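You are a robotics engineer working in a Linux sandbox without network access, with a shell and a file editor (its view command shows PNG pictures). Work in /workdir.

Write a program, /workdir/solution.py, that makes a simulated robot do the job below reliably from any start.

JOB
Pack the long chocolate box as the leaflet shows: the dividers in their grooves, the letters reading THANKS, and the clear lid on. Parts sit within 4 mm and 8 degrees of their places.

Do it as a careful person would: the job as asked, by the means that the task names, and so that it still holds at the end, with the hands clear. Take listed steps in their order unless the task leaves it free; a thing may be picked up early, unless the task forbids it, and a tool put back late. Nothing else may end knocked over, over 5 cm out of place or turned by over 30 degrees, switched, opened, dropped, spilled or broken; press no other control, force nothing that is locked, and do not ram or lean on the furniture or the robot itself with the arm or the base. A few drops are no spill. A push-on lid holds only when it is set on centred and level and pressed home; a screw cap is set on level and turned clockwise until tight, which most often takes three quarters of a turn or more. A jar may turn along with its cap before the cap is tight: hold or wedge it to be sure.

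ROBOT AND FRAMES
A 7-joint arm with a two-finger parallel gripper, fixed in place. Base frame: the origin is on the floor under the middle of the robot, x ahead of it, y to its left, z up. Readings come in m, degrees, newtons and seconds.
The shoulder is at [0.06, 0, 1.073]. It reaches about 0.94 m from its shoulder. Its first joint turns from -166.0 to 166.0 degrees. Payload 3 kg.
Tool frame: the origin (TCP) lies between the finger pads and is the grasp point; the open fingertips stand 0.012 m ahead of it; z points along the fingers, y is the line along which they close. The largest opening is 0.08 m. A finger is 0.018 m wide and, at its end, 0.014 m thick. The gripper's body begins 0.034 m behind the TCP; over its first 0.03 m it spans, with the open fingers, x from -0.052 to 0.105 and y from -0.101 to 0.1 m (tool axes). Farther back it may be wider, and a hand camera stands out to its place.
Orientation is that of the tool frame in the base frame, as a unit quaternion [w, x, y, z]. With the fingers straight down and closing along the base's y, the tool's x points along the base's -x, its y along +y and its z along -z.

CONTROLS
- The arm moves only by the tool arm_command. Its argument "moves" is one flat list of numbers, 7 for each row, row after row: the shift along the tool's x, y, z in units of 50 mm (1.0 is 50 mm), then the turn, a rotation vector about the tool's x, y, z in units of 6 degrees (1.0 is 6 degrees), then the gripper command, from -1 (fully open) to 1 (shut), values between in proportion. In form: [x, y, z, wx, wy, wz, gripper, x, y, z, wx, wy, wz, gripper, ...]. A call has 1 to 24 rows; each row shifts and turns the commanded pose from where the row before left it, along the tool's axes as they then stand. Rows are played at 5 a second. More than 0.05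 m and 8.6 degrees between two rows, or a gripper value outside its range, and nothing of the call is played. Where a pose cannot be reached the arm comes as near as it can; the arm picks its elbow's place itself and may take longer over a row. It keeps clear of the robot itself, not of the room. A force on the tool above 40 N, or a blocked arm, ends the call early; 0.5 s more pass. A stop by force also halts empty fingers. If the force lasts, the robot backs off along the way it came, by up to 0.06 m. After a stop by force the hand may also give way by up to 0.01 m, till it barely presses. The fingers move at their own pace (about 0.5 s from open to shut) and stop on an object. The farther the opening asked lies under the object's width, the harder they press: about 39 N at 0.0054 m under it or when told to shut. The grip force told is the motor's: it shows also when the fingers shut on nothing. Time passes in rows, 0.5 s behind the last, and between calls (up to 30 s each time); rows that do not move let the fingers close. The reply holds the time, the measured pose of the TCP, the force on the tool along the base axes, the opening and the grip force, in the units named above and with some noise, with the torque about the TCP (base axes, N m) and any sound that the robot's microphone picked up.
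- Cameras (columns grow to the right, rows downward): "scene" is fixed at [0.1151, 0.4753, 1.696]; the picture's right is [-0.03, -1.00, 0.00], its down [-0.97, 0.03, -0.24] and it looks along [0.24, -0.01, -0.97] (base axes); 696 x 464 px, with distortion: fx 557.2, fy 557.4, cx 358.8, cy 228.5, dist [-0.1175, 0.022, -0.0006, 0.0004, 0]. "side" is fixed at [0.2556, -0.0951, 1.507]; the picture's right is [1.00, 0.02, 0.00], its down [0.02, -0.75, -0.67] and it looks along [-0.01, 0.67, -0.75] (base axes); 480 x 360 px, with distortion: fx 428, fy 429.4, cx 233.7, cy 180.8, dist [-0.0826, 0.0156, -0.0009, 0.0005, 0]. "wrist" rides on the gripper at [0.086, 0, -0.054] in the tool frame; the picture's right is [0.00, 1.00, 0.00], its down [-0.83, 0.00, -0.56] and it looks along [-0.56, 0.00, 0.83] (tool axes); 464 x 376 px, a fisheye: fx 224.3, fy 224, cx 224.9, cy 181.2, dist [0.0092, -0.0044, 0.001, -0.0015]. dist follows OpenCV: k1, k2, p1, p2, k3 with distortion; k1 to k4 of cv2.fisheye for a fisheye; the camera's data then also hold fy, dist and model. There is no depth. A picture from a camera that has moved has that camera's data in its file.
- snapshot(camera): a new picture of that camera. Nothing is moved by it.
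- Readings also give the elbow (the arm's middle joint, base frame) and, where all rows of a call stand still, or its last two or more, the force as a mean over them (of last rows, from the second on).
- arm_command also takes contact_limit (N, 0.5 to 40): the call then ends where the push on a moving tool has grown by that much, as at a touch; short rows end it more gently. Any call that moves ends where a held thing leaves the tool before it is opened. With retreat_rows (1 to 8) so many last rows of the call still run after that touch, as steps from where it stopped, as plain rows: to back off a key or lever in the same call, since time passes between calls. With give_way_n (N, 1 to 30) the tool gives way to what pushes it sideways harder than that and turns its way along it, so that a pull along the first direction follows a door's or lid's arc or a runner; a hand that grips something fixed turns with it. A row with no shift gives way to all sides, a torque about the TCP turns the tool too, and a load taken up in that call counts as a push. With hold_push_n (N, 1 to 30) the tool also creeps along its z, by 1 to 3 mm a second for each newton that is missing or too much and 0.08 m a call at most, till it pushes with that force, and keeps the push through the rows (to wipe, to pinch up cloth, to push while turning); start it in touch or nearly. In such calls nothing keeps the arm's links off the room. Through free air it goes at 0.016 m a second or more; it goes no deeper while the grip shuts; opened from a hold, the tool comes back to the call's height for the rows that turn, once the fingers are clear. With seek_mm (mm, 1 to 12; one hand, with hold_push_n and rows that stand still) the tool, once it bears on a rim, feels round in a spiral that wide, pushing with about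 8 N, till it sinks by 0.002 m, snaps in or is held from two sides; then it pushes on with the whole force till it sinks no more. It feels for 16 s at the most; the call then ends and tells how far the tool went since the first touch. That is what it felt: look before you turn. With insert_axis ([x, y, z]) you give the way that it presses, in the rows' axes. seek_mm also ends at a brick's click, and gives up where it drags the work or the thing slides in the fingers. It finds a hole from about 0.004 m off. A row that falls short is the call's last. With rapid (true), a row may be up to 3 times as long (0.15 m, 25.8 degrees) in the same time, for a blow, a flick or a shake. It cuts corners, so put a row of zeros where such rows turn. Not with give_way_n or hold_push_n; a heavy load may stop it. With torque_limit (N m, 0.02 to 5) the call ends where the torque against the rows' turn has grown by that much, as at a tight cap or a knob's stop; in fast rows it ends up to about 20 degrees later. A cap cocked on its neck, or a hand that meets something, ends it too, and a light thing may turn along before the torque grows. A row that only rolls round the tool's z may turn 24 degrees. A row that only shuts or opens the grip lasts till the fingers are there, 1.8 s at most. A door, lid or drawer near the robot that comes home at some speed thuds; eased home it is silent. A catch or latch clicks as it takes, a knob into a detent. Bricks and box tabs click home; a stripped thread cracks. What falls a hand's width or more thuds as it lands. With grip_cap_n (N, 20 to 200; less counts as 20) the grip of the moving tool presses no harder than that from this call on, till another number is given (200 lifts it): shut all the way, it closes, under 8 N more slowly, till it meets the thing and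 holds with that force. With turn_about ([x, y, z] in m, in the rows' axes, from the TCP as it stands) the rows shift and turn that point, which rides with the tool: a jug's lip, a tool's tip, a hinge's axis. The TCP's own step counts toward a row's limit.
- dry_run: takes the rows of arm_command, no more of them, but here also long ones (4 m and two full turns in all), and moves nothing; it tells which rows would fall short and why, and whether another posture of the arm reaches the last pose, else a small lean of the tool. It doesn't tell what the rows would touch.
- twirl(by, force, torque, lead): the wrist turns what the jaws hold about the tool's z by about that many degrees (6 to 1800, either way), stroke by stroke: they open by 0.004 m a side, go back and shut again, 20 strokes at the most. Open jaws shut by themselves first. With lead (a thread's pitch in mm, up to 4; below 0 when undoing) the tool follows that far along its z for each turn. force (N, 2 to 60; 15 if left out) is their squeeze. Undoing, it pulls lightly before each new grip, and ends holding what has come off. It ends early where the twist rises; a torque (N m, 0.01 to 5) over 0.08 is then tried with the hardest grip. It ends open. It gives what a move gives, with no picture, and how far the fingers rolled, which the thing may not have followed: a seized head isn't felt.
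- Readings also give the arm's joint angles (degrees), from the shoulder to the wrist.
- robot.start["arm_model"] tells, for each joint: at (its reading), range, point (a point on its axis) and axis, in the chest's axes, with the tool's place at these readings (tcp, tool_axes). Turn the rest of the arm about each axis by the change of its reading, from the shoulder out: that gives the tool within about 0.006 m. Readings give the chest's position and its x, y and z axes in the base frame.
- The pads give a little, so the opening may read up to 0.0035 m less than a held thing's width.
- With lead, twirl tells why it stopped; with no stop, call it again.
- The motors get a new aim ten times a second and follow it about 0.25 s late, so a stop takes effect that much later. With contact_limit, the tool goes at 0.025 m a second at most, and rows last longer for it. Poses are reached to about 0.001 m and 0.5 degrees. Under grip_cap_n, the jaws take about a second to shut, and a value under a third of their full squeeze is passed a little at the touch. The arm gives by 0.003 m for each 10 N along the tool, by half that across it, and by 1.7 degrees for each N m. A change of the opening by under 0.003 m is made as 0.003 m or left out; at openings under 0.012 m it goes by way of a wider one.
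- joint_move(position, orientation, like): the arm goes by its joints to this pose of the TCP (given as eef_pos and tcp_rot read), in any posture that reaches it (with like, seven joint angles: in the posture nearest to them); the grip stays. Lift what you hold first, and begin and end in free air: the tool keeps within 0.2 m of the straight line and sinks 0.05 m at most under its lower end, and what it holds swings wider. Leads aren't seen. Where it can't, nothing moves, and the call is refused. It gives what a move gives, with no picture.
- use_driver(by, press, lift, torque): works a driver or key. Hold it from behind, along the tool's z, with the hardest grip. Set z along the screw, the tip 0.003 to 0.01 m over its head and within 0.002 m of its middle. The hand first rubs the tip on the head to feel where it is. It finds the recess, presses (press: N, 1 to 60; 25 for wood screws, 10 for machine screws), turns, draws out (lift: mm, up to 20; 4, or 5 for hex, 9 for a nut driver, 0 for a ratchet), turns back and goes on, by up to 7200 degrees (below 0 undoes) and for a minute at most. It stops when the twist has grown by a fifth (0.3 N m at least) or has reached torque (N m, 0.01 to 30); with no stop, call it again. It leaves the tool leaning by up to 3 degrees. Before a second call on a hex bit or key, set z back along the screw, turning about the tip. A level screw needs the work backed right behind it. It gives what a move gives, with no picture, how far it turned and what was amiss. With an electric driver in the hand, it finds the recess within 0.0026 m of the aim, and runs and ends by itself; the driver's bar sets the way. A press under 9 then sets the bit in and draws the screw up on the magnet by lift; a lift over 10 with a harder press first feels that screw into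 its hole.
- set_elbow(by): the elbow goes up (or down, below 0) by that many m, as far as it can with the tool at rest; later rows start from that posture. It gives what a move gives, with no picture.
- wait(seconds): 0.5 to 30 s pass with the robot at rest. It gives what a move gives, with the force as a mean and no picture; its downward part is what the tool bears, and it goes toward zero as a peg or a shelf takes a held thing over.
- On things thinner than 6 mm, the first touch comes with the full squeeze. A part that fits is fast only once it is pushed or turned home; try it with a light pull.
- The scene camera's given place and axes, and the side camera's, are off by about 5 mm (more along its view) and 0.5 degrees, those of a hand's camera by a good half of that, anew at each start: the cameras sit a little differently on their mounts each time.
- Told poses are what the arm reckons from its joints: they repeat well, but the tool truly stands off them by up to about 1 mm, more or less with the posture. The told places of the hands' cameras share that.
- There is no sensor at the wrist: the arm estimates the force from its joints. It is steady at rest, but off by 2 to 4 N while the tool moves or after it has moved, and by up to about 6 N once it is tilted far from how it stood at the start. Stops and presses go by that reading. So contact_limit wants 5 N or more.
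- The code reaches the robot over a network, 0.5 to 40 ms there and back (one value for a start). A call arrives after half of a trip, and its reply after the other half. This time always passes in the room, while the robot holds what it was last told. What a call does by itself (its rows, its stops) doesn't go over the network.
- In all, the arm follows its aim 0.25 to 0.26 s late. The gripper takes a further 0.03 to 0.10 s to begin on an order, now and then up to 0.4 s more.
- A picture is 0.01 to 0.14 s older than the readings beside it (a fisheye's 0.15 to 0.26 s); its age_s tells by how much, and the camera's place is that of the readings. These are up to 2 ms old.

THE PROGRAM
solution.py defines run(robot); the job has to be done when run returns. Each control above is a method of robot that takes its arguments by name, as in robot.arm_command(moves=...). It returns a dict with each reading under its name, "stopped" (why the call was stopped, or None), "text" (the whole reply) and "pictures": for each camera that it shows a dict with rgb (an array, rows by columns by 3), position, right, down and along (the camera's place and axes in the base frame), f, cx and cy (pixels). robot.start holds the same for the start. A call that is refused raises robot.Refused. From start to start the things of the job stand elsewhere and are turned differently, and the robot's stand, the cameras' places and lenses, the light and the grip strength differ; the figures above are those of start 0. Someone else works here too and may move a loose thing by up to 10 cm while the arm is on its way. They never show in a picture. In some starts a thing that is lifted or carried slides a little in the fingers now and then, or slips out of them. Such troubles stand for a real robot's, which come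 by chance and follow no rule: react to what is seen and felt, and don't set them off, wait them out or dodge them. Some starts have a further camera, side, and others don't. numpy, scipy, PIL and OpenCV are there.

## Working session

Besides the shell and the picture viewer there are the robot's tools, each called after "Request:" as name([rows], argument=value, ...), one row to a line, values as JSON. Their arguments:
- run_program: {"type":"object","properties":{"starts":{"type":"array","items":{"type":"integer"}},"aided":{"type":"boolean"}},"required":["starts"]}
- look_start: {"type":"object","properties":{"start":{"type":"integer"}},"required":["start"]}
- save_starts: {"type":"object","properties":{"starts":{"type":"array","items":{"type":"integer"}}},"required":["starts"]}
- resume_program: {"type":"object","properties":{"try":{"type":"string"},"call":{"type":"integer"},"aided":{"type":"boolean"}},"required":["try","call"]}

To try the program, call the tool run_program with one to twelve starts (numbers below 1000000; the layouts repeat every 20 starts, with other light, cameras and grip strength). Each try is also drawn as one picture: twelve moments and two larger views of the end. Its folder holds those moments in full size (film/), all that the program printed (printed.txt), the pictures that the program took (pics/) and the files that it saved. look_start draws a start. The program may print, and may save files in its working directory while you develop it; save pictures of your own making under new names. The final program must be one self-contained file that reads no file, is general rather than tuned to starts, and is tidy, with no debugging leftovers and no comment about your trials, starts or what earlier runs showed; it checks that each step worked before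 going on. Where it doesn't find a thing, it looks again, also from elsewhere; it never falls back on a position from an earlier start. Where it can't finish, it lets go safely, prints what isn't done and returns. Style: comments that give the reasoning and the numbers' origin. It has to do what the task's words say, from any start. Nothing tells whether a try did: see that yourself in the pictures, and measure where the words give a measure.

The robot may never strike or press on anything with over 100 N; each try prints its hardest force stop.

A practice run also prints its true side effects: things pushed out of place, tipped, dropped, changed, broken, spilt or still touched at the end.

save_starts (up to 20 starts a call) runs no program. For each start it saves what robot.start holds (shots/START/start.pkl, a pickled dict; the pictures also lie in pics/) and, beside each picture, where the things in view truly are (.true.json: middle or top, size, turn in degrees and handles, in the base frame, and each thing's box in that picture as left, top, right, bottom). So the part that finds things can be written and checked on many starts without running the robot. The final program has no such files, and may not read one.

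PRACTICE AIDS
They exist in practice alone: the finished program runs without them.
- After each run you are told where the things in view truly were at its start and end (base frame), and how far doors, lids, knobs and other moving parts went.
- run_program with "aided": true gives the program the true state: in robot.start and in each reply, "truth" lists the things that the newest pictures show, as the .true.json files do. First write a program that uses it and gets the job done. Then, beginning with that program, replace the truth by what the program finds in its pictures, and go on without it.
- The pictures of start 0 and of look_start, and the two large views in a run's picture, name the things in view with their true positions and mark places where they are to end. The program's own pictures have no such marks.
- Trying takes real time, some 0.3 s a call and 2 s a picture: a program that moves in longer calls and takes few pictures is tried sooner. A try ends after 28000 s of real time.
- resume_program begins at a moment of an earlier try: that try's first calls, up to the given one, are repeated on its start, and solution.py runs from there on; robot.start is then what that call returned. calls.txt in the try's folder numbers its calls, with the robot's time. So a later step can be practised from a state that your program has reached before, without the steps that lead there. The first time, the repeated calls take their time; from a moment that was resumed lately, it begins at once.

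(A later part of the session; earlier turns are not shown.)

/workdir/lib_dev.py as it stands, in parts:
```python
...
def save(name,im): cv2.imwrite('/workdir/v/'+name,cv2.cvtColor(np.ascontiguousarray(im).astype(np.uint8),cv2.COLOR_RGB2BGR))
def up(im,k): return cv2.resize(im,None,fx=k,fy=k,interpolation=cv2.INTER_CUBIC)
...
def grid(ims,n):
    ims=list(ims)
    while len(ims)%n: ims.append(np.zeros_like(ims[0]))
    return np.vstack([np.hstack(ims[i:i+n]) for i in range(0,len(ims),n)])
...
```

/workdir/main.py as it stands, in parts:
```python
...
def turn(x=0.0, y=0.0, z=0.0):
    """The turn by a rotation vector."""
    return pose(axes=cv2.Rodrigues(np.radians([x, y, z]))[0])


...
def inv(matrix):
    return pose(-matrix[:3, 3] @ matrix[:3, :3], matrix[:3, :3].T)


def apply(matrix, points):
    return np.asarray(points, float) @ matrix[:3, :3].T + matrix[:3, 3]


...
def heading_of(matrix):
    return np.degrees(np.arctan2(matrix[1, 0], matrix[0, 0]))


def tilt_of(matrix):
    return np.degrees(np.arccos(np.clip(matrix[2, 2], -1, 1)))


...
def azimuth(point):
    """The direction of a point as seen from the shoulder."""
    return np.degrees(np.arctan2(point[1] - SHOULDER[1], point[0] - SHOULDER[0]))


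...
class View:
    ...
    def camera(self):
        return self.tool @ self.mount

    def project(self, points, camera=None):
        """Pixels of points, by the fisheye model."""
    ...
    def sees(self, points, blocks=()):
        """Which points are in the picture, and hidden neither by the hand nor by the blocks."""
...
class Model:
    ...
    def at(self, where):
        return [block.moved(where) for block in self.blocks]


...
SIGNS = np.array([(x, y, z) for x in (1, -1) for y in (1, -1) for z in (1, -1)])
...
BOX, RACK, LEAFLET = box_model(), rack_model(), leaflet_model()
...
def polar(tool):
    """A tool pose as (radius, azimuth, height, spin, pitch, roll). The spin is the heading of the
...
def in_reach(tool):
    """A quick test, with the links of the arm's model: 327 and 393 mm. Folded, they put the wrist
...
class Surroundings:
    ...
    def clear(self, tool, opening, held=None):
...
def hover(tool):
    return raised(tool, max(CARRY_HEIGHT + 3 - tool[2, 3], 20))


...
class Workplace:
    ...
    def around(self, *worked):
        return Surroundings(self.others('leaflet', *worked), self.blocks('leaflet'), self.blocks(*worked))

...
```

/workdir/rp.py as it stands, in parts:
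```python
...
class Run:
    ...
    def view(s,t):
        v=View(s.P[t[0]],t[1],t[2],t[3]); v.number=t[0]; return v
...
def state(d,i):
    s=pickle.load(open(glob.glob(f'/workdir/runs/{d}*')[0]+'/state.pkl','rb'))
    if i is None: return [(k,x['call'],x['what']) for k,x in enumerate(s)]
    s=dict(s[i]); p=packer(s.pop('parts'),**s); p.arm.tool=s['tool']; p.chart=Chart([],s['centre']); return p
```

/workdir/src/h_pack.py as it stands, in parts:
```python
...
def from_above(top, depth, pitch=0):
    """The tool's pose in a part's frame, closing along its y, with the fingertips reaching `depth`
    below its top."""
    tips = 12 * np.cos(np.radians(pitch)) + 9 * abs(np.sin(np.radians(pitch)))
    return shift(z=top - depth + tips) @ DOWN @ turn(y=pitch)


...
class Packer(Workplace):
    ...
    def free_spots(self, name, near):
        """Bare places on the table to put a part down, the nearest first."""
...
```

Request:
run_program(starts=[136,137,138,139,124,126,129,133])

```text
start 136: the program ran to its end; ended at 467 s after 373 calls; force stops 0; side effects: none; picture: runs/030_start136/film.png
truly, at the start (base frame, m): long chocolate box middle [0.401, -0.257, 0.729], turned -136.0 degrees; card divider middle [0.458, 0.023, 0.743], turned -144.0 degrees; card divider middle [0.479, -0.006, 0.743], turned -144.0 degrees; card divider middle [0.5, -0.035, 0.743], turned -144.0 degrees; card divider middle [0.521, -0.064, 0.743], turned -144.0 degrees; card divider middle [0.542, -0.094, 0.743], turned -144.0 degrees; pink letter chocolate middle [0.176, -0.271, 0.732], turned -7.0 degrees; yellow letter chocolate middle [0.321, -0.239, 0.732], turned -98.0 degrees; green letter chocolate middle [0.226, -0.228, 0.732], turned -35.0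 degrees; blue letter chocolate middle [0.347, -0.518, 0.732], turned 13.0 degrees; orange letter chocolate middle [0.403, -0.352, 0.732], turned 140.0 degrees; purple letter chocolate middle [0.334, -0.125, 0.732], turned -16.0 degrees; clear chocolate box lid middle [0.505, -0.334, 0.736], turned -134.0 degrees; setting board middle [0.262, -0.396, 0.724], turned -135.0 degrees; chocolate leaflet middle [0.593, -0.471, 0.853], turned -135.0 degrees; sealed wafer carton middle [0.059, -0.719, 0.791], turned -149.0 degrees
truly, at the end (base frame, m): long chocolate box middle [0.403, -0.261, 0.729], turned -136.0 degrees; card divider middle [0.453, -0.211, 0.737], turned 135.0 degrees; card divider middle [0.428, -0.236, 0.737], turned 134.0 degrees; card divider middle [0.403, -0.261, 0.737], turned 134.0 degrees; card divider middle [0.377, -0.286, 0.737], turned 134.0 degrees; card divider middle [0.352, -0.311, 0.737], turned 134.0 degrees; pink letter chocolate middle [0.467, -0.199, 0.736], turned -135.0 degrees; yellow letter chocolate middle [0.44, -0.224, 0.736], turned -136.0 degrees; green letter chocolate middle [0.415, -0.249, 0.736], turned -135.0 degrees; blue letter chocolate middle [0.39, -0.273, 0.736], turned 44.0 degrees; orange letter chocolate middle [0.364, -0.298, 0.736], turned -136.0 degrees; purple letter chocolate middle [0.339, -0.323, 0.736], turned 44.0 degrees; clear chocolate box lid middle [0.403, -0.26, 0.74], turned -136.0 degrees; setting board middle [0.262, -0.396, 0.724], turned -135.0 degrees; divider rack middle [0.499, -0.034, 0.729], turned -144.0 degrees; chocolate leaflet middle [0.593, -0.471, 0.853], turned -135.0 degrees
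truly, parts that move: top small-parts cabinet drawer slides from 0 (shut) to 315 (open) mm: 0 at the start, 0 to 0 on the way, 0 at the end
The box is packed.

start 137: the program ran to its end; ended at 488 s after 388 calls; force stops 0; side effects: none; picture: runs/030_start137/film.png
truly, at the start (base frame, m): long chocolate box middle [0.375, 0.427, 0.729], turned 52.0 degrees; card divider middle [0.158, 0.615, 0.743], turned -77.0 degrees; card divider middle [0.193, 0.624, 0.743], turned -77.0 degrees; card divider middle [0.228, 0.632, 0.743], turned -77.0 degrees; card divider middle [0.263, 0.64, 0.743], turned -77.0 degrees; card divider middle [0.298, 0.648, 0.743], turned -77.0 degrees; pink letter chocolate middle [0.472, 0.329, 0.74], turned 0.0 degrees; yellow letter chocolate middle [0.435, 0.232, 0.732], turned 124.0 degrees; green letter chocolate middle [0.361, 0.539, 0.732], turned 117.0 degrees; blue letter chocolate middle [0.664, 0.438, 0.732], turned -121.0 degrees; orange letter chocolate middle [0.611, 0.47, 0.732], turned -17.0 degrees; purple letter chocolate middle [0.267, 0.489, 0.732], turned -144.0 degrees; clear chocolate box lid middle [0.442, 0.612, 0.736], turned -45.0 degrees; setting board middle [0.502, 0.368, 0.724], turned -45.0 degrees; sealed wafer carton middle [0.825, 0.165, 0.791], turned -60.0 degrees
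truly, at the end (base frame, m): long chocolate box middle [0.373, 0.428, 0.729], turned 52.0 degrees; card divider middle [0.417, 0.484, 0.737], turned -38.0 degrees; card divider middle [0.395, 0.456, 0.737], turned -38.0 degrees; card divider middle [0.373, 0.428, 0.737], turned -39.0 degrees; card divider middle [0.351, 0.399, 0.737], turned -38.0 degrees; card divider middle [0.329, 0.372, 0.737], turned -38.0 degrees; pink letter chocolate middle [0.428, 0.497, 0.736], turned -128.0 degrees; yellow letter chocolate middle [0.406, 0.47, 0.736], turned 52.0 degrees; green letter chocolate middle [0.384, 0.443, 0.736], turned -128.0 degrees; blue letter chocolate middle [0.361, 0.415, 0.736], turned -128.0 degrees; orange letter chocolate middle [0.341, 0.387, 0.736], turned -128.0 degrees; purple letter chocolate middle [0.318, 0.358, 0.736], turned -129.0 degrees; clear chocolate box lid middle [0.373, 0.428, 0.74], turned -128.0 degrees; divider rack middle [0.228, 0.632, 0.729], turned -76.0 degrees; setting board middle [0.502, 0.368, 0.724], turned -45.0 degrees; chocolate leaflet middle [0.566, 0.707, 0.853], turned -45.0 degrees
The box is packed.

start 138: the program ran to its end; ended at 508 s after 424 calls; force stops 0; side effects: none; picture: runs/030_start138/film.png
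truly, at the start (base frame, m): long chocolate box middle [0.331, 0.426, 0.729], turned -160.0 degrees; card divider middle [0.135, 0.627, 0.743], turned -33.0 degrees; card divider middle [0.155, 0.657, 0.743], turned -33.0 degrees; card divider middle [0.174, 0.688, 0.743], turned -33.0 degrees; card divider middle [0.194, 0.718, 0.743], turned -33.0 degrees; card divider middle [0.214, 0.748, 0.743], turned -33.0 degrees; pink letter chocolate middle [0.253, 0.291, 0.732], turned -20.0 degrees; yellow letter chocolate middle [0.629, 0.448, 0.732], turned 160.0 degrees; green letter chocolate middle [0.367, 0.218, 0.732], turned -112.0 degrees; blue letter chocolate middle [0.191, 0.46, 0.732], turned 106.0 degrees; orange letter chocolate middle [0.593, 0.409, 0.732], turned -129.0 degrees; purple letter chocolate middle [0.476, 0.232, 0.737], turned -44.0 degrees; clear chocolate box lid middle [0.406, 0.576, 0.736], turned -45.0 degrees; setting board middle [0.467, 0.333, 0.724], turned -45.0 degrees; sealed wafer carton middle [0.79, 0.13, 0.791], turned -59.0 degrees
truly, at the end (base frame, m): long chocolate box middle [0.332, 0.431, 0.729], turned -160.0 degrees; card divider middle [0.264, 0.407, 0.737], turned -70.0 degrees; card divider middle [0.298, 0.419, 0.737], turned -70.0 degrees; card divider middle [0.332, 0.431, 0.737], turned -70.0 degrees; card divider middle [0.365, 0.443, 0.737], turned -70.0 degrees; card divider middle [0.399, 0.456, 0.737], turned -71.0 degrees; pink letter chocolate middle [0.248, 0.401, 0.736], turned 20.0 degrees; yellow letter chocolate middle [0.282, 0.413, 0.736], turned -160.0 degrees; green letter chocolate middle [0.316, 0.426, 0.736], turned 21.0 degrees; blue letter chocolate middle [0.347, 0.437, 0.736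], turned 20.0 degrees; orange letter chocolate middle [0.381, 0.449, 0.736], turned 20.0 degrees; purple letter chocolate middle [0.416, 0.462, 0.736], turned 19.0 degrees; clear chocolate box lid middle [0.331, 0.43, 0.74], turned 20.0 degrees; setting board middle [0.467, 0.333, 0.724], turned -45.0 degrees; divider rack middle [0.175, 0.688, 0.729], turned -33.0 degrees; chocolate leaflet middle [0.503, 0.686, 0.853], turned -47.0 degrees
Trouble: there is no way to take the H.
Trouble: there is no way to take the H.
Trouble: there is no way to take the H.
Trouble: there is no way to take the H.
Trouble: there is no way to take the H.
Trouble: there is no way to take the H.
Trouble: there is no way to take the H.
The box is packed.

start 139: the program ran to its end; ended at 445 s after 346 calls; force stops 0; side effects: none; picture: runs/030_start139/film.png
truly, at the start (base frame, m): long chocolate box middle [0.507, 0.18, 0.729], turned -90.0 degrees; card divider middle [0.494, 0.387, 0.743], turned -96.0 degrees; card divider middle [0.53, 0.383, 0.743], turned -96.0 degrees; card divider middle [0.565, 0.379, 0.743], turned -96.0 degrees; card divider middle [0.601, 0.375, 0.743], turned -96.0 degrees; card divider middle [0.637, 0.371, 0.743], turned -96.0 degrees; pink letter chocolate middle [0.435, 0.057, 0.732], turned 101.0 degrees; yellow letter chocolate middle [0.427, 0.254, 0.732], turned 167.0 degrees; green letter chocolate middle [0.639, -0.129, 0.739], turned -136.0 degrees; blue letter chocolate middle [0.612, 0.27, 0.732], turned 36.0 degrees; orange letter chocolate middle [0.588, 0.127, 0.732], turned -164.0 degrees; purple letter chocolate middle [0.583, 0.061, 0.732], turned -176.0 degrees; clear chocolate box lid middle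 [0.693, 0.173, 0.736], turned -90.0 degrees; peach wrapping sheet middle [0.15, 0.645, 0.62], its own corners [[0.025, 0.77, 0.62], [0.025, 0.52, 0.62], [0.275, 0.52, 0.62], [0.275, 0.77, 0.62]], 100% lying open
truly, at the end (base frame, m): long chocolate box middle [0.514, 0.178, 0.729], turned -89.0 degrees; card divider middle [0.513, 0.249, 0.737], turned -179.0 degrees; card divider middle [0.513, 0.214, 0.737], turned -180.0 degrees; card divider middle [0.513, 0.178, 0.737], turned -180.0 degrees; card divider middle [0.514, 0.142, 0.737], turned -179.0 degrees; card divider middle [0.514, 0.107, 0.737], turned 180.0 degrees; pink letter chocolate middle [0.512, 0.266, 0.736], turned -90.0 degrees; yellow letter chocolate middle [0.513, 0.231, 0.736], turned 91.0 degrees; green letter chocolate middle [0.514, 0.195, 0.736], turned -90.0 degrees; blue letter chocolate middle [0.514, 0.161, 0.736], turned 91.0 degrees; orange letter chocolate middle [0.514, 0.125, 0.736], turned -90.0 degrees; purple letter chocolate middle [0.514, 0.089, 0.736], turned -89.0 degrees; clear chocolate box lid middle [0.514, 0.179, 0.74], turned -89.0 degrees; divider rack middle [0.566, 0.379, 0.729], turned -96.0 degrees; setting board middle [0.55, -0.062, 0.724], turned -87.0 degrees; chocolate leaflet middle [0.843, 0.158, 0.853], turned -91.0 degrees
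truly, parts that move: top small-parts cabinet drawer slides from 0 (shut) to 315 (open) mm: 0 at the start, 0 to 0 on the way, 0 at the end
The box is packed.

start 124: the program ran to its end; ended at 703 s after 596 calls; force stops 0; side effects: none; picture: runs/030_start124/film.png
truly, at the start (base frame, m): long chocolate box middle [0.419, 0.15, 0.729], turned -42.0 degrees; card divider middle [0.391, 0.325, 0.743], turned -92.0 degrees; card divider middle [0.427, 0.323, 0.743], turned -92.0 degrees; card divider middle [0.463, 0.322, 0.743], turned -92.0 degrees; card divider middle [0.499, 0.32, 0.743], turned -92.0 degrees; card divider middle [0.535, 0.319, 0.743], turned -92.0 degrees; pink letter chocolate middle [0.522, -0.033, 0.732], turned -86.0 degrees; yellow letter chocolate middle [0.396, -0.226, 0.737], turned 162.0 degrees; green letter chocolate middle [0.33, -0.177, 0.732], turned -90.0 degrees; blue letter chocolate middle [0.595, -0.068, 0.732], turned 64.0 degrees; orange letter chocolate middle [0.409, 0.013, 0.732], turned 148.0 degrees; purple letter chocolate middle [0.446, -0.111, 0.74], turned -152.0 degrees; clear chocolate box lid middle [0.589, 0.09, 0.736], turned -90.0 degrees; setting board middle [0.465, -0.145, 0.724], turned -90.0 degrees; sealed wafer carton middle [0.55, -0.517, 0.791], turned -105.0 degrees
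truly, at the end (base frame, m): long chocolate box middle [0.425, 0.153, 0.729], turned -42.0 degrees; card divider middle [0.372, 0.2, 0.737], turned -132.0 degrees; card divider middle [0.399, 0.177, 0.737], turned -132.0 degrees; card divider middle [0.425, 0.153, 0.737], turned -132.0 degrees; card divider middle [0.452, 0.13, 0.737], turned -132.0 degrees; card divider middle [0.479, 0.106, 0.737], turned -132.0 degrees; pink letter chocolate middle [0.359, 0.213, 0.736], turned -42.0 degrees; yellow letter chocolate middle [0.386, 0.189, 0.736], turned 139.0 degrees; green letter chocolate middle [0.412, 0.166, 0.736], turned -41.0 degrees; blue letter chocolate middle [0.439, 0.141, 0.736], turned 139.0 degrees; orange letter chocolate middle [0.465, 0.118, 0.736], turned -41.0 degrees; purple letter chocolate middle [0.492, 0.095, 0.736], turned -42.0 degrees; clear chocolate box lid middle [0.425, 0.153, 0.74], turned -42.0 degrees; divider rack middle [0.467, 0.321, 0.729], turned -92.0 degrees; chocolate leaflet middle [0.745, 0.057, 0.853], turned -92.0 degrees; setting board middle [0.465, -0.145, 0.724], turned -90.0 degrees
truly, parts that move: top small-parts cabinet drawer slides from 0 (shut) to 315 (open) mm: 0 at the start, 0 to 0 on the way, 0 at the end
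Trouble: the part slipped out of the fingers.
Trouble: there is no free way.
Trouble: the H is not to be seen.
Trouble: the arm stopped: stopped in row 6: the arm was blocked (arm near the robot's body); the commanded pose is now the measured one.
Trouble: the H did not go in.
Trouble: the part slipped out of the fingers.
The box is packed.

start 126: the program ran to its end; ended at 475 s after 386 calls; force stops 0; side effects: none; picture: runs/030_start126/film.png
truly, at the start (base frame, m): long chocolate box middle [0.535, 0.12, 0.729], turned -90.0 degrees; card divider middle [0.437, 0.369, 0.743], turned -81.0 degrees; card divider middle [0.473, 0.375, 0.743], turned -81.0 degrees; card divider middle [0.509, 0.38, 0.743], turned -81.0 degrees; card divider middle [0.544, 0.385, 0.743], turned -81.0 degrees; card divider middle [0.58, 0.391, 0.743], turned -81.0 degrees; pink letter chocolate middle [0.368, -0.004, 0.732], turned -161.0 degrees; yellow letter chocolate middle [0.4, 0.124, 0.732], turned 81.0 degrees; green letter chocolate middle [0.664, -0.18, 0.736], turned -97.0 degrees; blue letter chocolate middle [0.388, 0.252, 0.732], turned -28.0 degrees; orange letter chocolate middle [0.508, -0.177, 0.735], turned 179.0 degrees; purple letter chocolate middle [0.456, 0.064, 0.732], turned -81.0 degrees; clear chocolate box lid middle [0.633, 0.149, 0.736], turned -76.0 degrees; divider rack middle [0.509, 0.38, 0.729], turned -81.0 degrees; setting board middle [0.576, -0.088, 0.724], turned -97.0 degrees
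truly, at the end (base frame, m): long chocolate box middle [0.539, 0.12, 0.729], turned -90.0 degrees; card divider middle [0.539, 0.191, 0.737], turned -180.0 degrees; card divider middle [0.539, 0.155, 0.737], turned 180.0 degrees; card divider middle [0.539, 0.12, 0.737], turned 180.0 degrees; card divider middle [0.539, 0.084, 0.737], turned -180.0 degrees; card divider middle [0.539, 0.049, 0.737], turned 180.0 degrees; pink letter chocolate middle [0.539, 0.209, 0.736], turned -90.0 degrees; yellow letter chocolate middle [0.539, 0.173, 0.736], turned 90.0 degrees; green letter chocolate middle [0.539, 0.138, 0.736], turned -89.0 degrees; blue letter chocolate middle [0.539, 0.103, 0.736], turned -90.0 degrees; orange letter chocolate middle [0.539, 0.067, 0.736], turned -89.0 degrees; purple letter chocolate middle [0.539, 0.031, 0.736], turned -90.0 degrees; clear chocolate box lid middle [0.539, 0.121, 0.74], turned -90.0 degrees; setting board middle [0.576, -0.088, 0.724], turned -97.0 degrees; divider rack middle [0.506, 0.38, 0.729], turned -81.0 degrees; chocolate leaflet middle [0.799, 0.12, 0.853], turned -90.0 degrees
truly, parts that move: top small-parts cabinet drawer slides from 0 (shut) to 315 (open) mm: 0 at the start, 0 to 0 on the way, 0 at the end
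Trouble: the H is not to be seen.
The box is packed.

start 129: the program ran to its end; ended at 448 s after 403 calls; force stops 0; side effects: none; picture: runs/030_start129/film.png
truly, at the start (base frame, m): long chocolate box middle [0.254, 0.562, 0.729], turned -51.0 degrees; card divider middle [0.021, 0.622, 0.743], turned -61.0 degrees; card divider middle [0.052, 0.639, 0.743], turned -61.0 degrees; card divider middle [0.084, 0.656, 0.743], turned -61.0 degrees; card divider middle [0.115, 0.674, 0.743], turned -61.0 degrees; card divider middle [0.147, 0.691, 0.743], turned -61.0 degrees; pink letter chocolate middle [0.631, 0.562, 0.732], turned 58.0 degrees; yellow letter chocolate middle [0.15, 0.459, 0.732], turned -134.0 degrees; green letter chocolate middle [0.484, 0.472, 0.74], turned 132.0 degrees; blue letter chocolate middle [0.277, 0.319, 0.732], turned 69.0 degrees; orange letter chocolate middle [0.231, 0.389, 0.732], turned 27.0 degrees; purple letter chocolate middle [0.441, 0.443, 0.74], turned 95.0 degrees; clear chocolate box lid middle [0.315, 0.629, 0.736], turned -40.0 degrees; setting board middle [0.452, 0.378, 0.724], turned -52.0 degrees
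truly, at the end (base frame, m): long chocolate box middle [0.262, 0.567, 0.729], turned -51.0 degrees; card divider middle [0.218, 0.623, 0.737], turned -141.0 degrees; card divider middle [0.24, 0.594, 0.737], turned -142.0 degrees; card divider middle [0.262, 0.567, 0.737], turned -141.0 degrees; card divider middle [0.285, 0.539, 0.737], turned -141.0 degrees; card divider middle [0.307, 0.511, 0.737], turned -141.0 degrees; pink letter chocolate middle [0.631, 0.562, 0.732], turned 58.0 degrees; yellow letter chocolate middle [0.228, 0.608, 0.736], turned -51.0 degrees; green letter chocolate middle [0.251, 0.579, 0.736], turned -51.0 degrees; blue letter chocolate middle [0.274, 0.552, 0.736], turned 130.0 degrees; orange letter chocolate middle [0.295, 0.524, 0.736], turned -51.0 degrees; purple letter chocolate middle [0.32, 0.498, 0.736], turned 129.0 degrees; clear chocolate box lid middle [0.315, 0.629, 0.736], turned -40.0 degrees; setting board middle [0.452, 0.378, 0.724], turned -52.0 degrees; chocolate leaflet middle [0.406, 0.767, 0.853], turned -49.0 degrees; sealed wafer carton middle [0.754, 0.165, 0.791], turned -59.0 degrees
truly, parts that move: top small-parts cabinet drawer slides from 0 (shut) to 315 (open) mm: 0 at the start, 0 to 0 on the way, 0 at the end
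Trouble: there is no way to take the T.
Trouble: there is no way to take the T.
Trouble: there is no way to take the T.
Trouble: there is no way to take the T.
Trouble: there is no way to take the T.
Trouble: there is no way to take the T.
Trouble: there is no way to take the T.
Trouble: there is no way to take the T.
Trouble: there is no way to take the T.
Trouble: there is no way to take the T.
Trouble: there is no way to take the T.
Trouble: there is no way to take the T.
Trouble: there is no way to take the T.
Trouble: there is no way to take the T.
Not done: the letter T, the lid.

start 133: the program ran to its end; ended at 475 s after 370 calls; force stops 0; side effects: none; picture: runs/030_start133/film.png
truly, at the start (base frame, m): long chocolate box middle [0.288, 0.37, 0.729], turned -121.0 degrees; card divider middle [0.106, 0.584, 0.743], turned -8.0 degrees; card divider middle [0.111, 0.62, 0.743], turned -8.0 degrees; card divider middle [0.116, 0.656, 0.743], turned -8.0 degrees; card divider middle [0.122, 0.691, 0.743], turned -8.0 degrees; card divider middle [0.127, 0.727, 0.743], turned -8.0 degrees; pink letter chocolate middle [0.206, 0.437, 0.732], turned 16.0 degrees; yellow letter chocolate middle [0.483, 0.401, 0.74], turned -105.0 degrees; green letter chocolate middle [0.299, 0.201, 0.732], turned 27.0 degrees; blue letter chocolate middle [0.627, 0.438, 0.732], turned -83.0 degrees; orange letter chocolate middle [0.365, 0.183, 0.732], turned 58.0 degrees; purple letter chocolate middle [0.212, 0.51, 0.732], turned 18.0 degrees; clear chocolate box lid middle [0.348, 0.552, 0.736], turned -49.0 degrees; setting board middle [0.451, 0.3, 0.724], turned -46.0 degrees; chocolate leaflet middle [0.462, 0.655, 0.853], turned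 -46.0 degrees
truly, at the end (base frame, m): long chocolate box middle [0.286, 0.371, 0.729], turned -121.0 degrees; card divider middle [0.322, 0.432, 0.737], turned -31.0 degrees; card divider middle [0.304, 0.402, 0.737], turned -30.0 degrees; card divider middle [0.286, 0.371, 0.737], turned -30.0 degrees; card divider middle [0.268, 0.34, 0.737], turned -31.0 degrees; card divider middle [0.25, 0.31, 0.737], turned -30.0 degrees; pink letter chocolate middle [0.331, 0.448, 0.736], turned -121.0 degrees; yellow letter chocolate middle [0.313, 0.418, 0.736], turned -120.0 degrees; green letter chocolate middle [0.295, 0.387, 0.736], turned -121.0 degrees; blue letter chocolate middle [0.276, 0.356, 0.736], turned -120.0 degrees; orange letter chocolate middle [0.259, 0.327, 0.736], turned -120.0 degrees; purple letter chocolate middle [0.24, 0.295, 0.736], turned 59.0 degrees; clear chocolate box lid middle [0.286, 0.372, 0.74], turned -121.0 degrees; setting board middle [0.451, 0.3, 0.724], turned -46.0 degrees; divider rack middle [0.117, 0.656, 0.729], turned -7.0 degrees; chocolate leaflet middle [0.462, 0.655, 0.853], turned -46.0 degrees
The box is packed.
```

View /workdir/runs/030_start129/film.png

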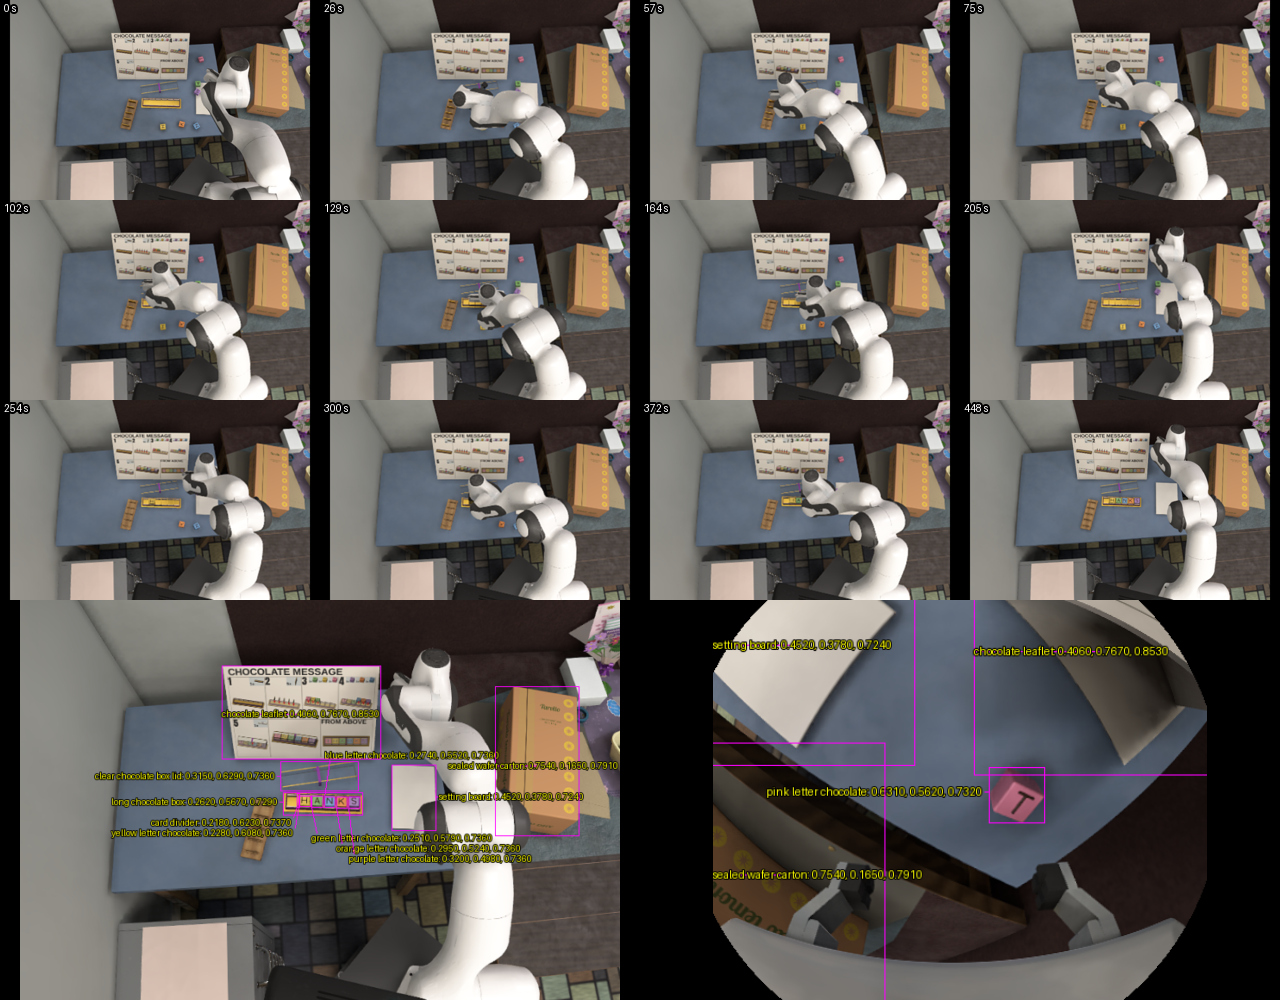

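```bash
cd /workdir && python -c "
from rp import *
print(state('030_start129',None))
p=state('030_start129',7)
for k,v in p.parts.items(): print(k,v[:3,3].round(1),round(heading_of(v)),round(tilt_of(v)),polar(v)[0].round(), apply(inv(p.parts['leaflet']),v[:3,3]).round())
"; grep -n -i "trouble\|stopped in" runs/030_start124/trace.txt | cut -c1-250 | head -20
```

```text
[(0, 0, ('survey',)), (1, 23, ('place_divider', 0)), (2, 45, ('place_divider', 1)), (3, 67, ('place_divider', 2)), (4, 89, ('place_divider', 3)), (5, 111, ('place_divider', 4)), (6, 133, ('place_letter', 'T')), (7, 184, ('place_letter', 'H')), (8, 213, ('place_letter', 'A')), (9, 264, ('place_letter', 'N')), (10, 293, ('place_letter', 'K')), (11, 322, ('place_letter', 'S')), (12, 351, ('place_letter', 'T'))]
leaflet [334.7 705.1   0.5] -49 0 757.0 [-0.  0.  0.]
box [257.2 563.4   0.1] -51 0 597.0 [  57. -151.   -0.]
rack [ 81.8 655.7  -0.1] -61 0 656.0 [-127. -224.   -1.]
lid [314.4 627.8  14.6] -40 0 677.0 [ 45. -66.  14.]
T [632.7 561.9  12. ] 57 0 802.0 [303. 133.  11.]
H [152.1 459.1  15. ] 0 0 468.0 [  68. -299.   14.]
A [484.6 471.6  15. ] 0 0 635.0 [275. -38.  14.]
N [277.1 324.1  15. ] 0 0 390.0 [ 252. -292.   14.]
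K [232.1 389.1  15. ] 0 0 425.0 [ 173. -284.   14.]
S [442.1 444.1  15. ] 0 0 586.0 [268. -88.  14.]
256:179 pic36 arm_command place_letter/insert/look_over/look_from/go/move rows=21 t=217.1 p=[0.4388, -0.1145, 0.7949] f=[-0.7, -1.3, -1.4] w=0.0 stopped in row 5: the held thing left the tool; the commanded pose is now the measured one  
412:291 pic61 arm_command place_letter/fetch_letter/set_down/lower/go/move rows=24 t=325.7 p=[0.3398, -0.0264, 0.7951] f=[1.7, 0.7, -0.9] w=0.0296 stopped in row 6: the arm was blocked (arm near the robot's body); the commanded pose is now the measur
509:359 pic74 arm_command place_letter/insert/move rows=15 t=409.4 p=[0.3829, 0.1888, 0.7564] f=[-0.7, 0.4, -0.2] w=0.029 stopped in row 13: the force on the tool changed by as much as was asked; the commanded pose now lies on the row's line, as far 
518:364 pic74 arm_command recover/put_back/set_down/lower/move rows=6 t=417.4 p=[0.3405, -0.0327, 0.7521] f=[-0.7, 0.7, -1.9] w=0.029 stopped in row 5: the force on the tool changed by as much as was asked; the commanded pose now lies on the row's li
741:521 pic104 arm_command place_letter/insert/look_over/look_from/go/move rows=19 t=609.0 p=[0.4679, 0.033, 0.7958] f=[-0.4, 0.4, 0.5] w=0.0058 stopped in row 11: the held thing left the tool; the commanded pose is now the measured one  
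```

```bash
cd /workdir && python -c "
from rp import *
p=state('030_start129',7)
W=p.parts['T']; print(azimuth(W[:3,3]))
for spin in range(0,360,15):
  row=''
  for pitch in (0,10,15,20,30,40,-10,-15,-20,-30):
    t=W@turn(z=spin)@from_above(12,13,pitch)
    a=p.around('T')
    c='.' if not in_reach(t) else 'h' if not in_reach(hover(t)) else 'c' if not a.clear(t,42) else 'C' if not a.clear(hover(t),42) else 'Y'
    row+=c+' '
  print(spin,round(polar(t)[3]),row)
print(p.free_spots('T',W[:2,3]))
"; grep -h 'T ' runs/008_start49/printed.txt | head; cat runs/008_start49/printed.txt | tail -5
```

```text
44.45392951412658
0 373 . c c c c c . . . . 
15 388 . . . . . . . . . . 
30 403 . . . . . . . . . . 
45 58 . . . . . . . . . . 
60 73 . . . . . . . . . . 
75 88 . . . . . . . . . . 
90 103 . . . . . . . . . . 
105 118 . . . . . . c c c c 
120 133 . . . . . . c c c c 
135 148 . . . . . . c c c c 
150 163 . . . . . . c c c c 
165 178 . . . . . . c c c c 
180 193 . . . . . . c c c c 
195 208 . . . . . . c c c c 
210 223 . . . . . . c c Y c 
225 238 . . . . . . c c Y c 
240 253 . . . . . . . . Y c 
255 268 . . . . . . . . . . 
270 283 . . . . . . . . . . 
285 298 . c c c c c . . . . 
300 313 . c c c c c . . . . 
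315 328 . c c c c c . . . . 
330 343 . c c c c c . . . . 
345 358 . c c c c c . . . . 
[array([582.11847977, 464.10231664]), array([562.11847977, 524.10231664]), array([302.11847977, 404.10231664]), array([342.11847977, 264.10231664]), array([222.11847977, 464.10231664]), array([162.11847977, 544.10231664]), array([122.11847977, 584.10231664]), array([102.11847977, 524.10231664]), array([202.11847977, 764.10231664]), array([-57.88152023, 664.10231664]), array([ 22.11847977, 724.10231664]), array([142.11847977, 784.10231664]), array([ 82.11847977, 764.10231664]), array([-37.88152023, 724.10231664])]
```

```bash
cd /workdir && python -c "
from rp import *
r=Run('030_start129')
p=state('030_start129',7)
L=p.parts['leaflet']
seen={}
for f in r.F:
    for t in f['views']: seen[t[0]]=t
c=[]
for n,t in seen.items():
    v=r.view(t); e=apply(inv(L),v.camera[:3,3])
    if e[0]>230 and e[1]>-30: c.append((n,v,e))
print([(n,e.round()) for n,v,e in c])
ims=[]
for n,v,e in c[:2]:
    im=up(v.rgb.clip(0,255).astype(np.uint8),2).copy()
    for b in LEAFLET.at(L):
        for i in range(3):
            for s in SIGNS[:4,1:]:
                q=np.zeros((40,3)); q[:,i]=np.linspace(-1,1,40); q[:,(i+1)%3]=s[0]; q[:,(i+2)%3]=s[1]
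                px=v.project(apply(b.frame,q*b.half))*2
                for x in px: cv2.circle(im,tuple(int(a) for a in x),1,(255,0,0),-1)
    ims.append(im)
save('a.png',grid(ims,2))
"
```

```text
[(28, array([311.,  60., 145.])), (29, array([261.,  19., 144.])), (30, array([310.,  63., 145.])), (31, array([260.,  22., 145.])), (32, array([312.,  64., 145.])), (33, array([263.,  20., 144.])), (34, array([310.,  65., 144.])), (35, array([259.,  22., 144.])), (36, array([312.,  64., 144.])), (37, array([263.,  20., 144.])), (38, array([310.,  64., 145.])), (39, array([260.,  22., 145.])), (40, array([310.,  64., 144.])), (41, array([260.,  22., 144.])), (75, array([310.,  65., 145.])), (76, array([260.,  22., 144.])), (77, array([311.,  65., 144.])), (78, array([260.,  24., 145.])), (79, array([311.,  64., 144.])), (80, array([260.,  22., 144.])), (81, array([313.,  63., 144.])), (82, array([263.,  19., 145.])), (83, array([310.,  64., 145.])), (84, array([259.,  22., 144.])), (85, array([312.,  64., 144.])), (86, array([262.,  21., 144.])), (87, array([311.,  63., 144.])), (88, array([260.,  22., 145.]))]
```

View /workdir/v/a.png

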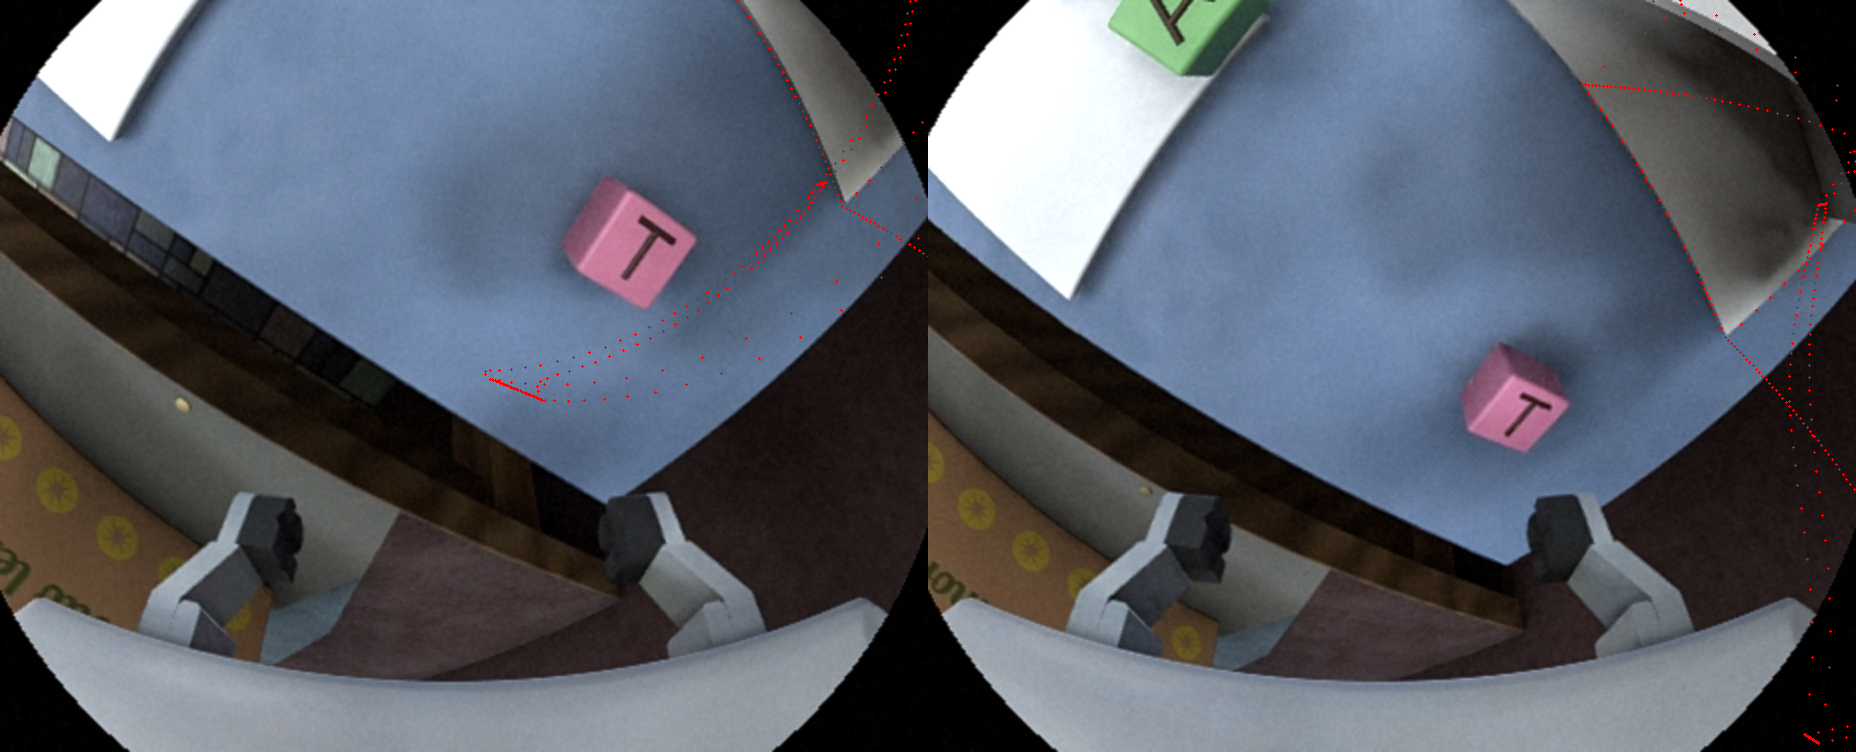

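```bash
cd /workdir && python -c "
from rp import *
ims=[]
for d in ('030_start129','030_start138','030_start137','030_start133'):
  r=Run(d)
  p=state(d,2)
  L=p.parts['leaflet']
  seen={}
  for f in r.F:
    for t in f['views']: seen[t[0]]=t
  c=[]
  for n,t in seen.items():
    v=r.view(t); e=apply(inv(L),v.camera[:3,3])
    q=apply(L,[(60,189,0),(60,100,100),(0,189,0)])
    if e[0]>215 and e[1]>0 and v.sees(q).sum()>=2: c.append((n,v,e))
  print(d,[(n,e.round()) for n,v,e in c][:6])
  for n,v,e in sorted(c,key=lambda c:-c[2][1])[:1]:
    im=up((v.rgb.clip(0,255)/255)**.6*255,2).clip(0,255).astype(np.uint8).copy()
    for x in range(-200,201,50):
        px=v.project(apply(L,[(x,189,0)]))[0]*2; cv2.circle(im,tuple(int(a) for a in px),2,(255,0,0),-1); cv2.putText(im,str(x),tuple(int(a) for a in px),0,.4,(255,255,0))
    ims.append(im)
save('a.png',grid(ims,2))
"
```

```text
030_start129 []
030_start138 [(35, array([370.,  31., 135.]))]
030_start137 []
030_start133 [(46, array([325.,  21., 141.])), (48, array([368.,  75., 101.]))]
```

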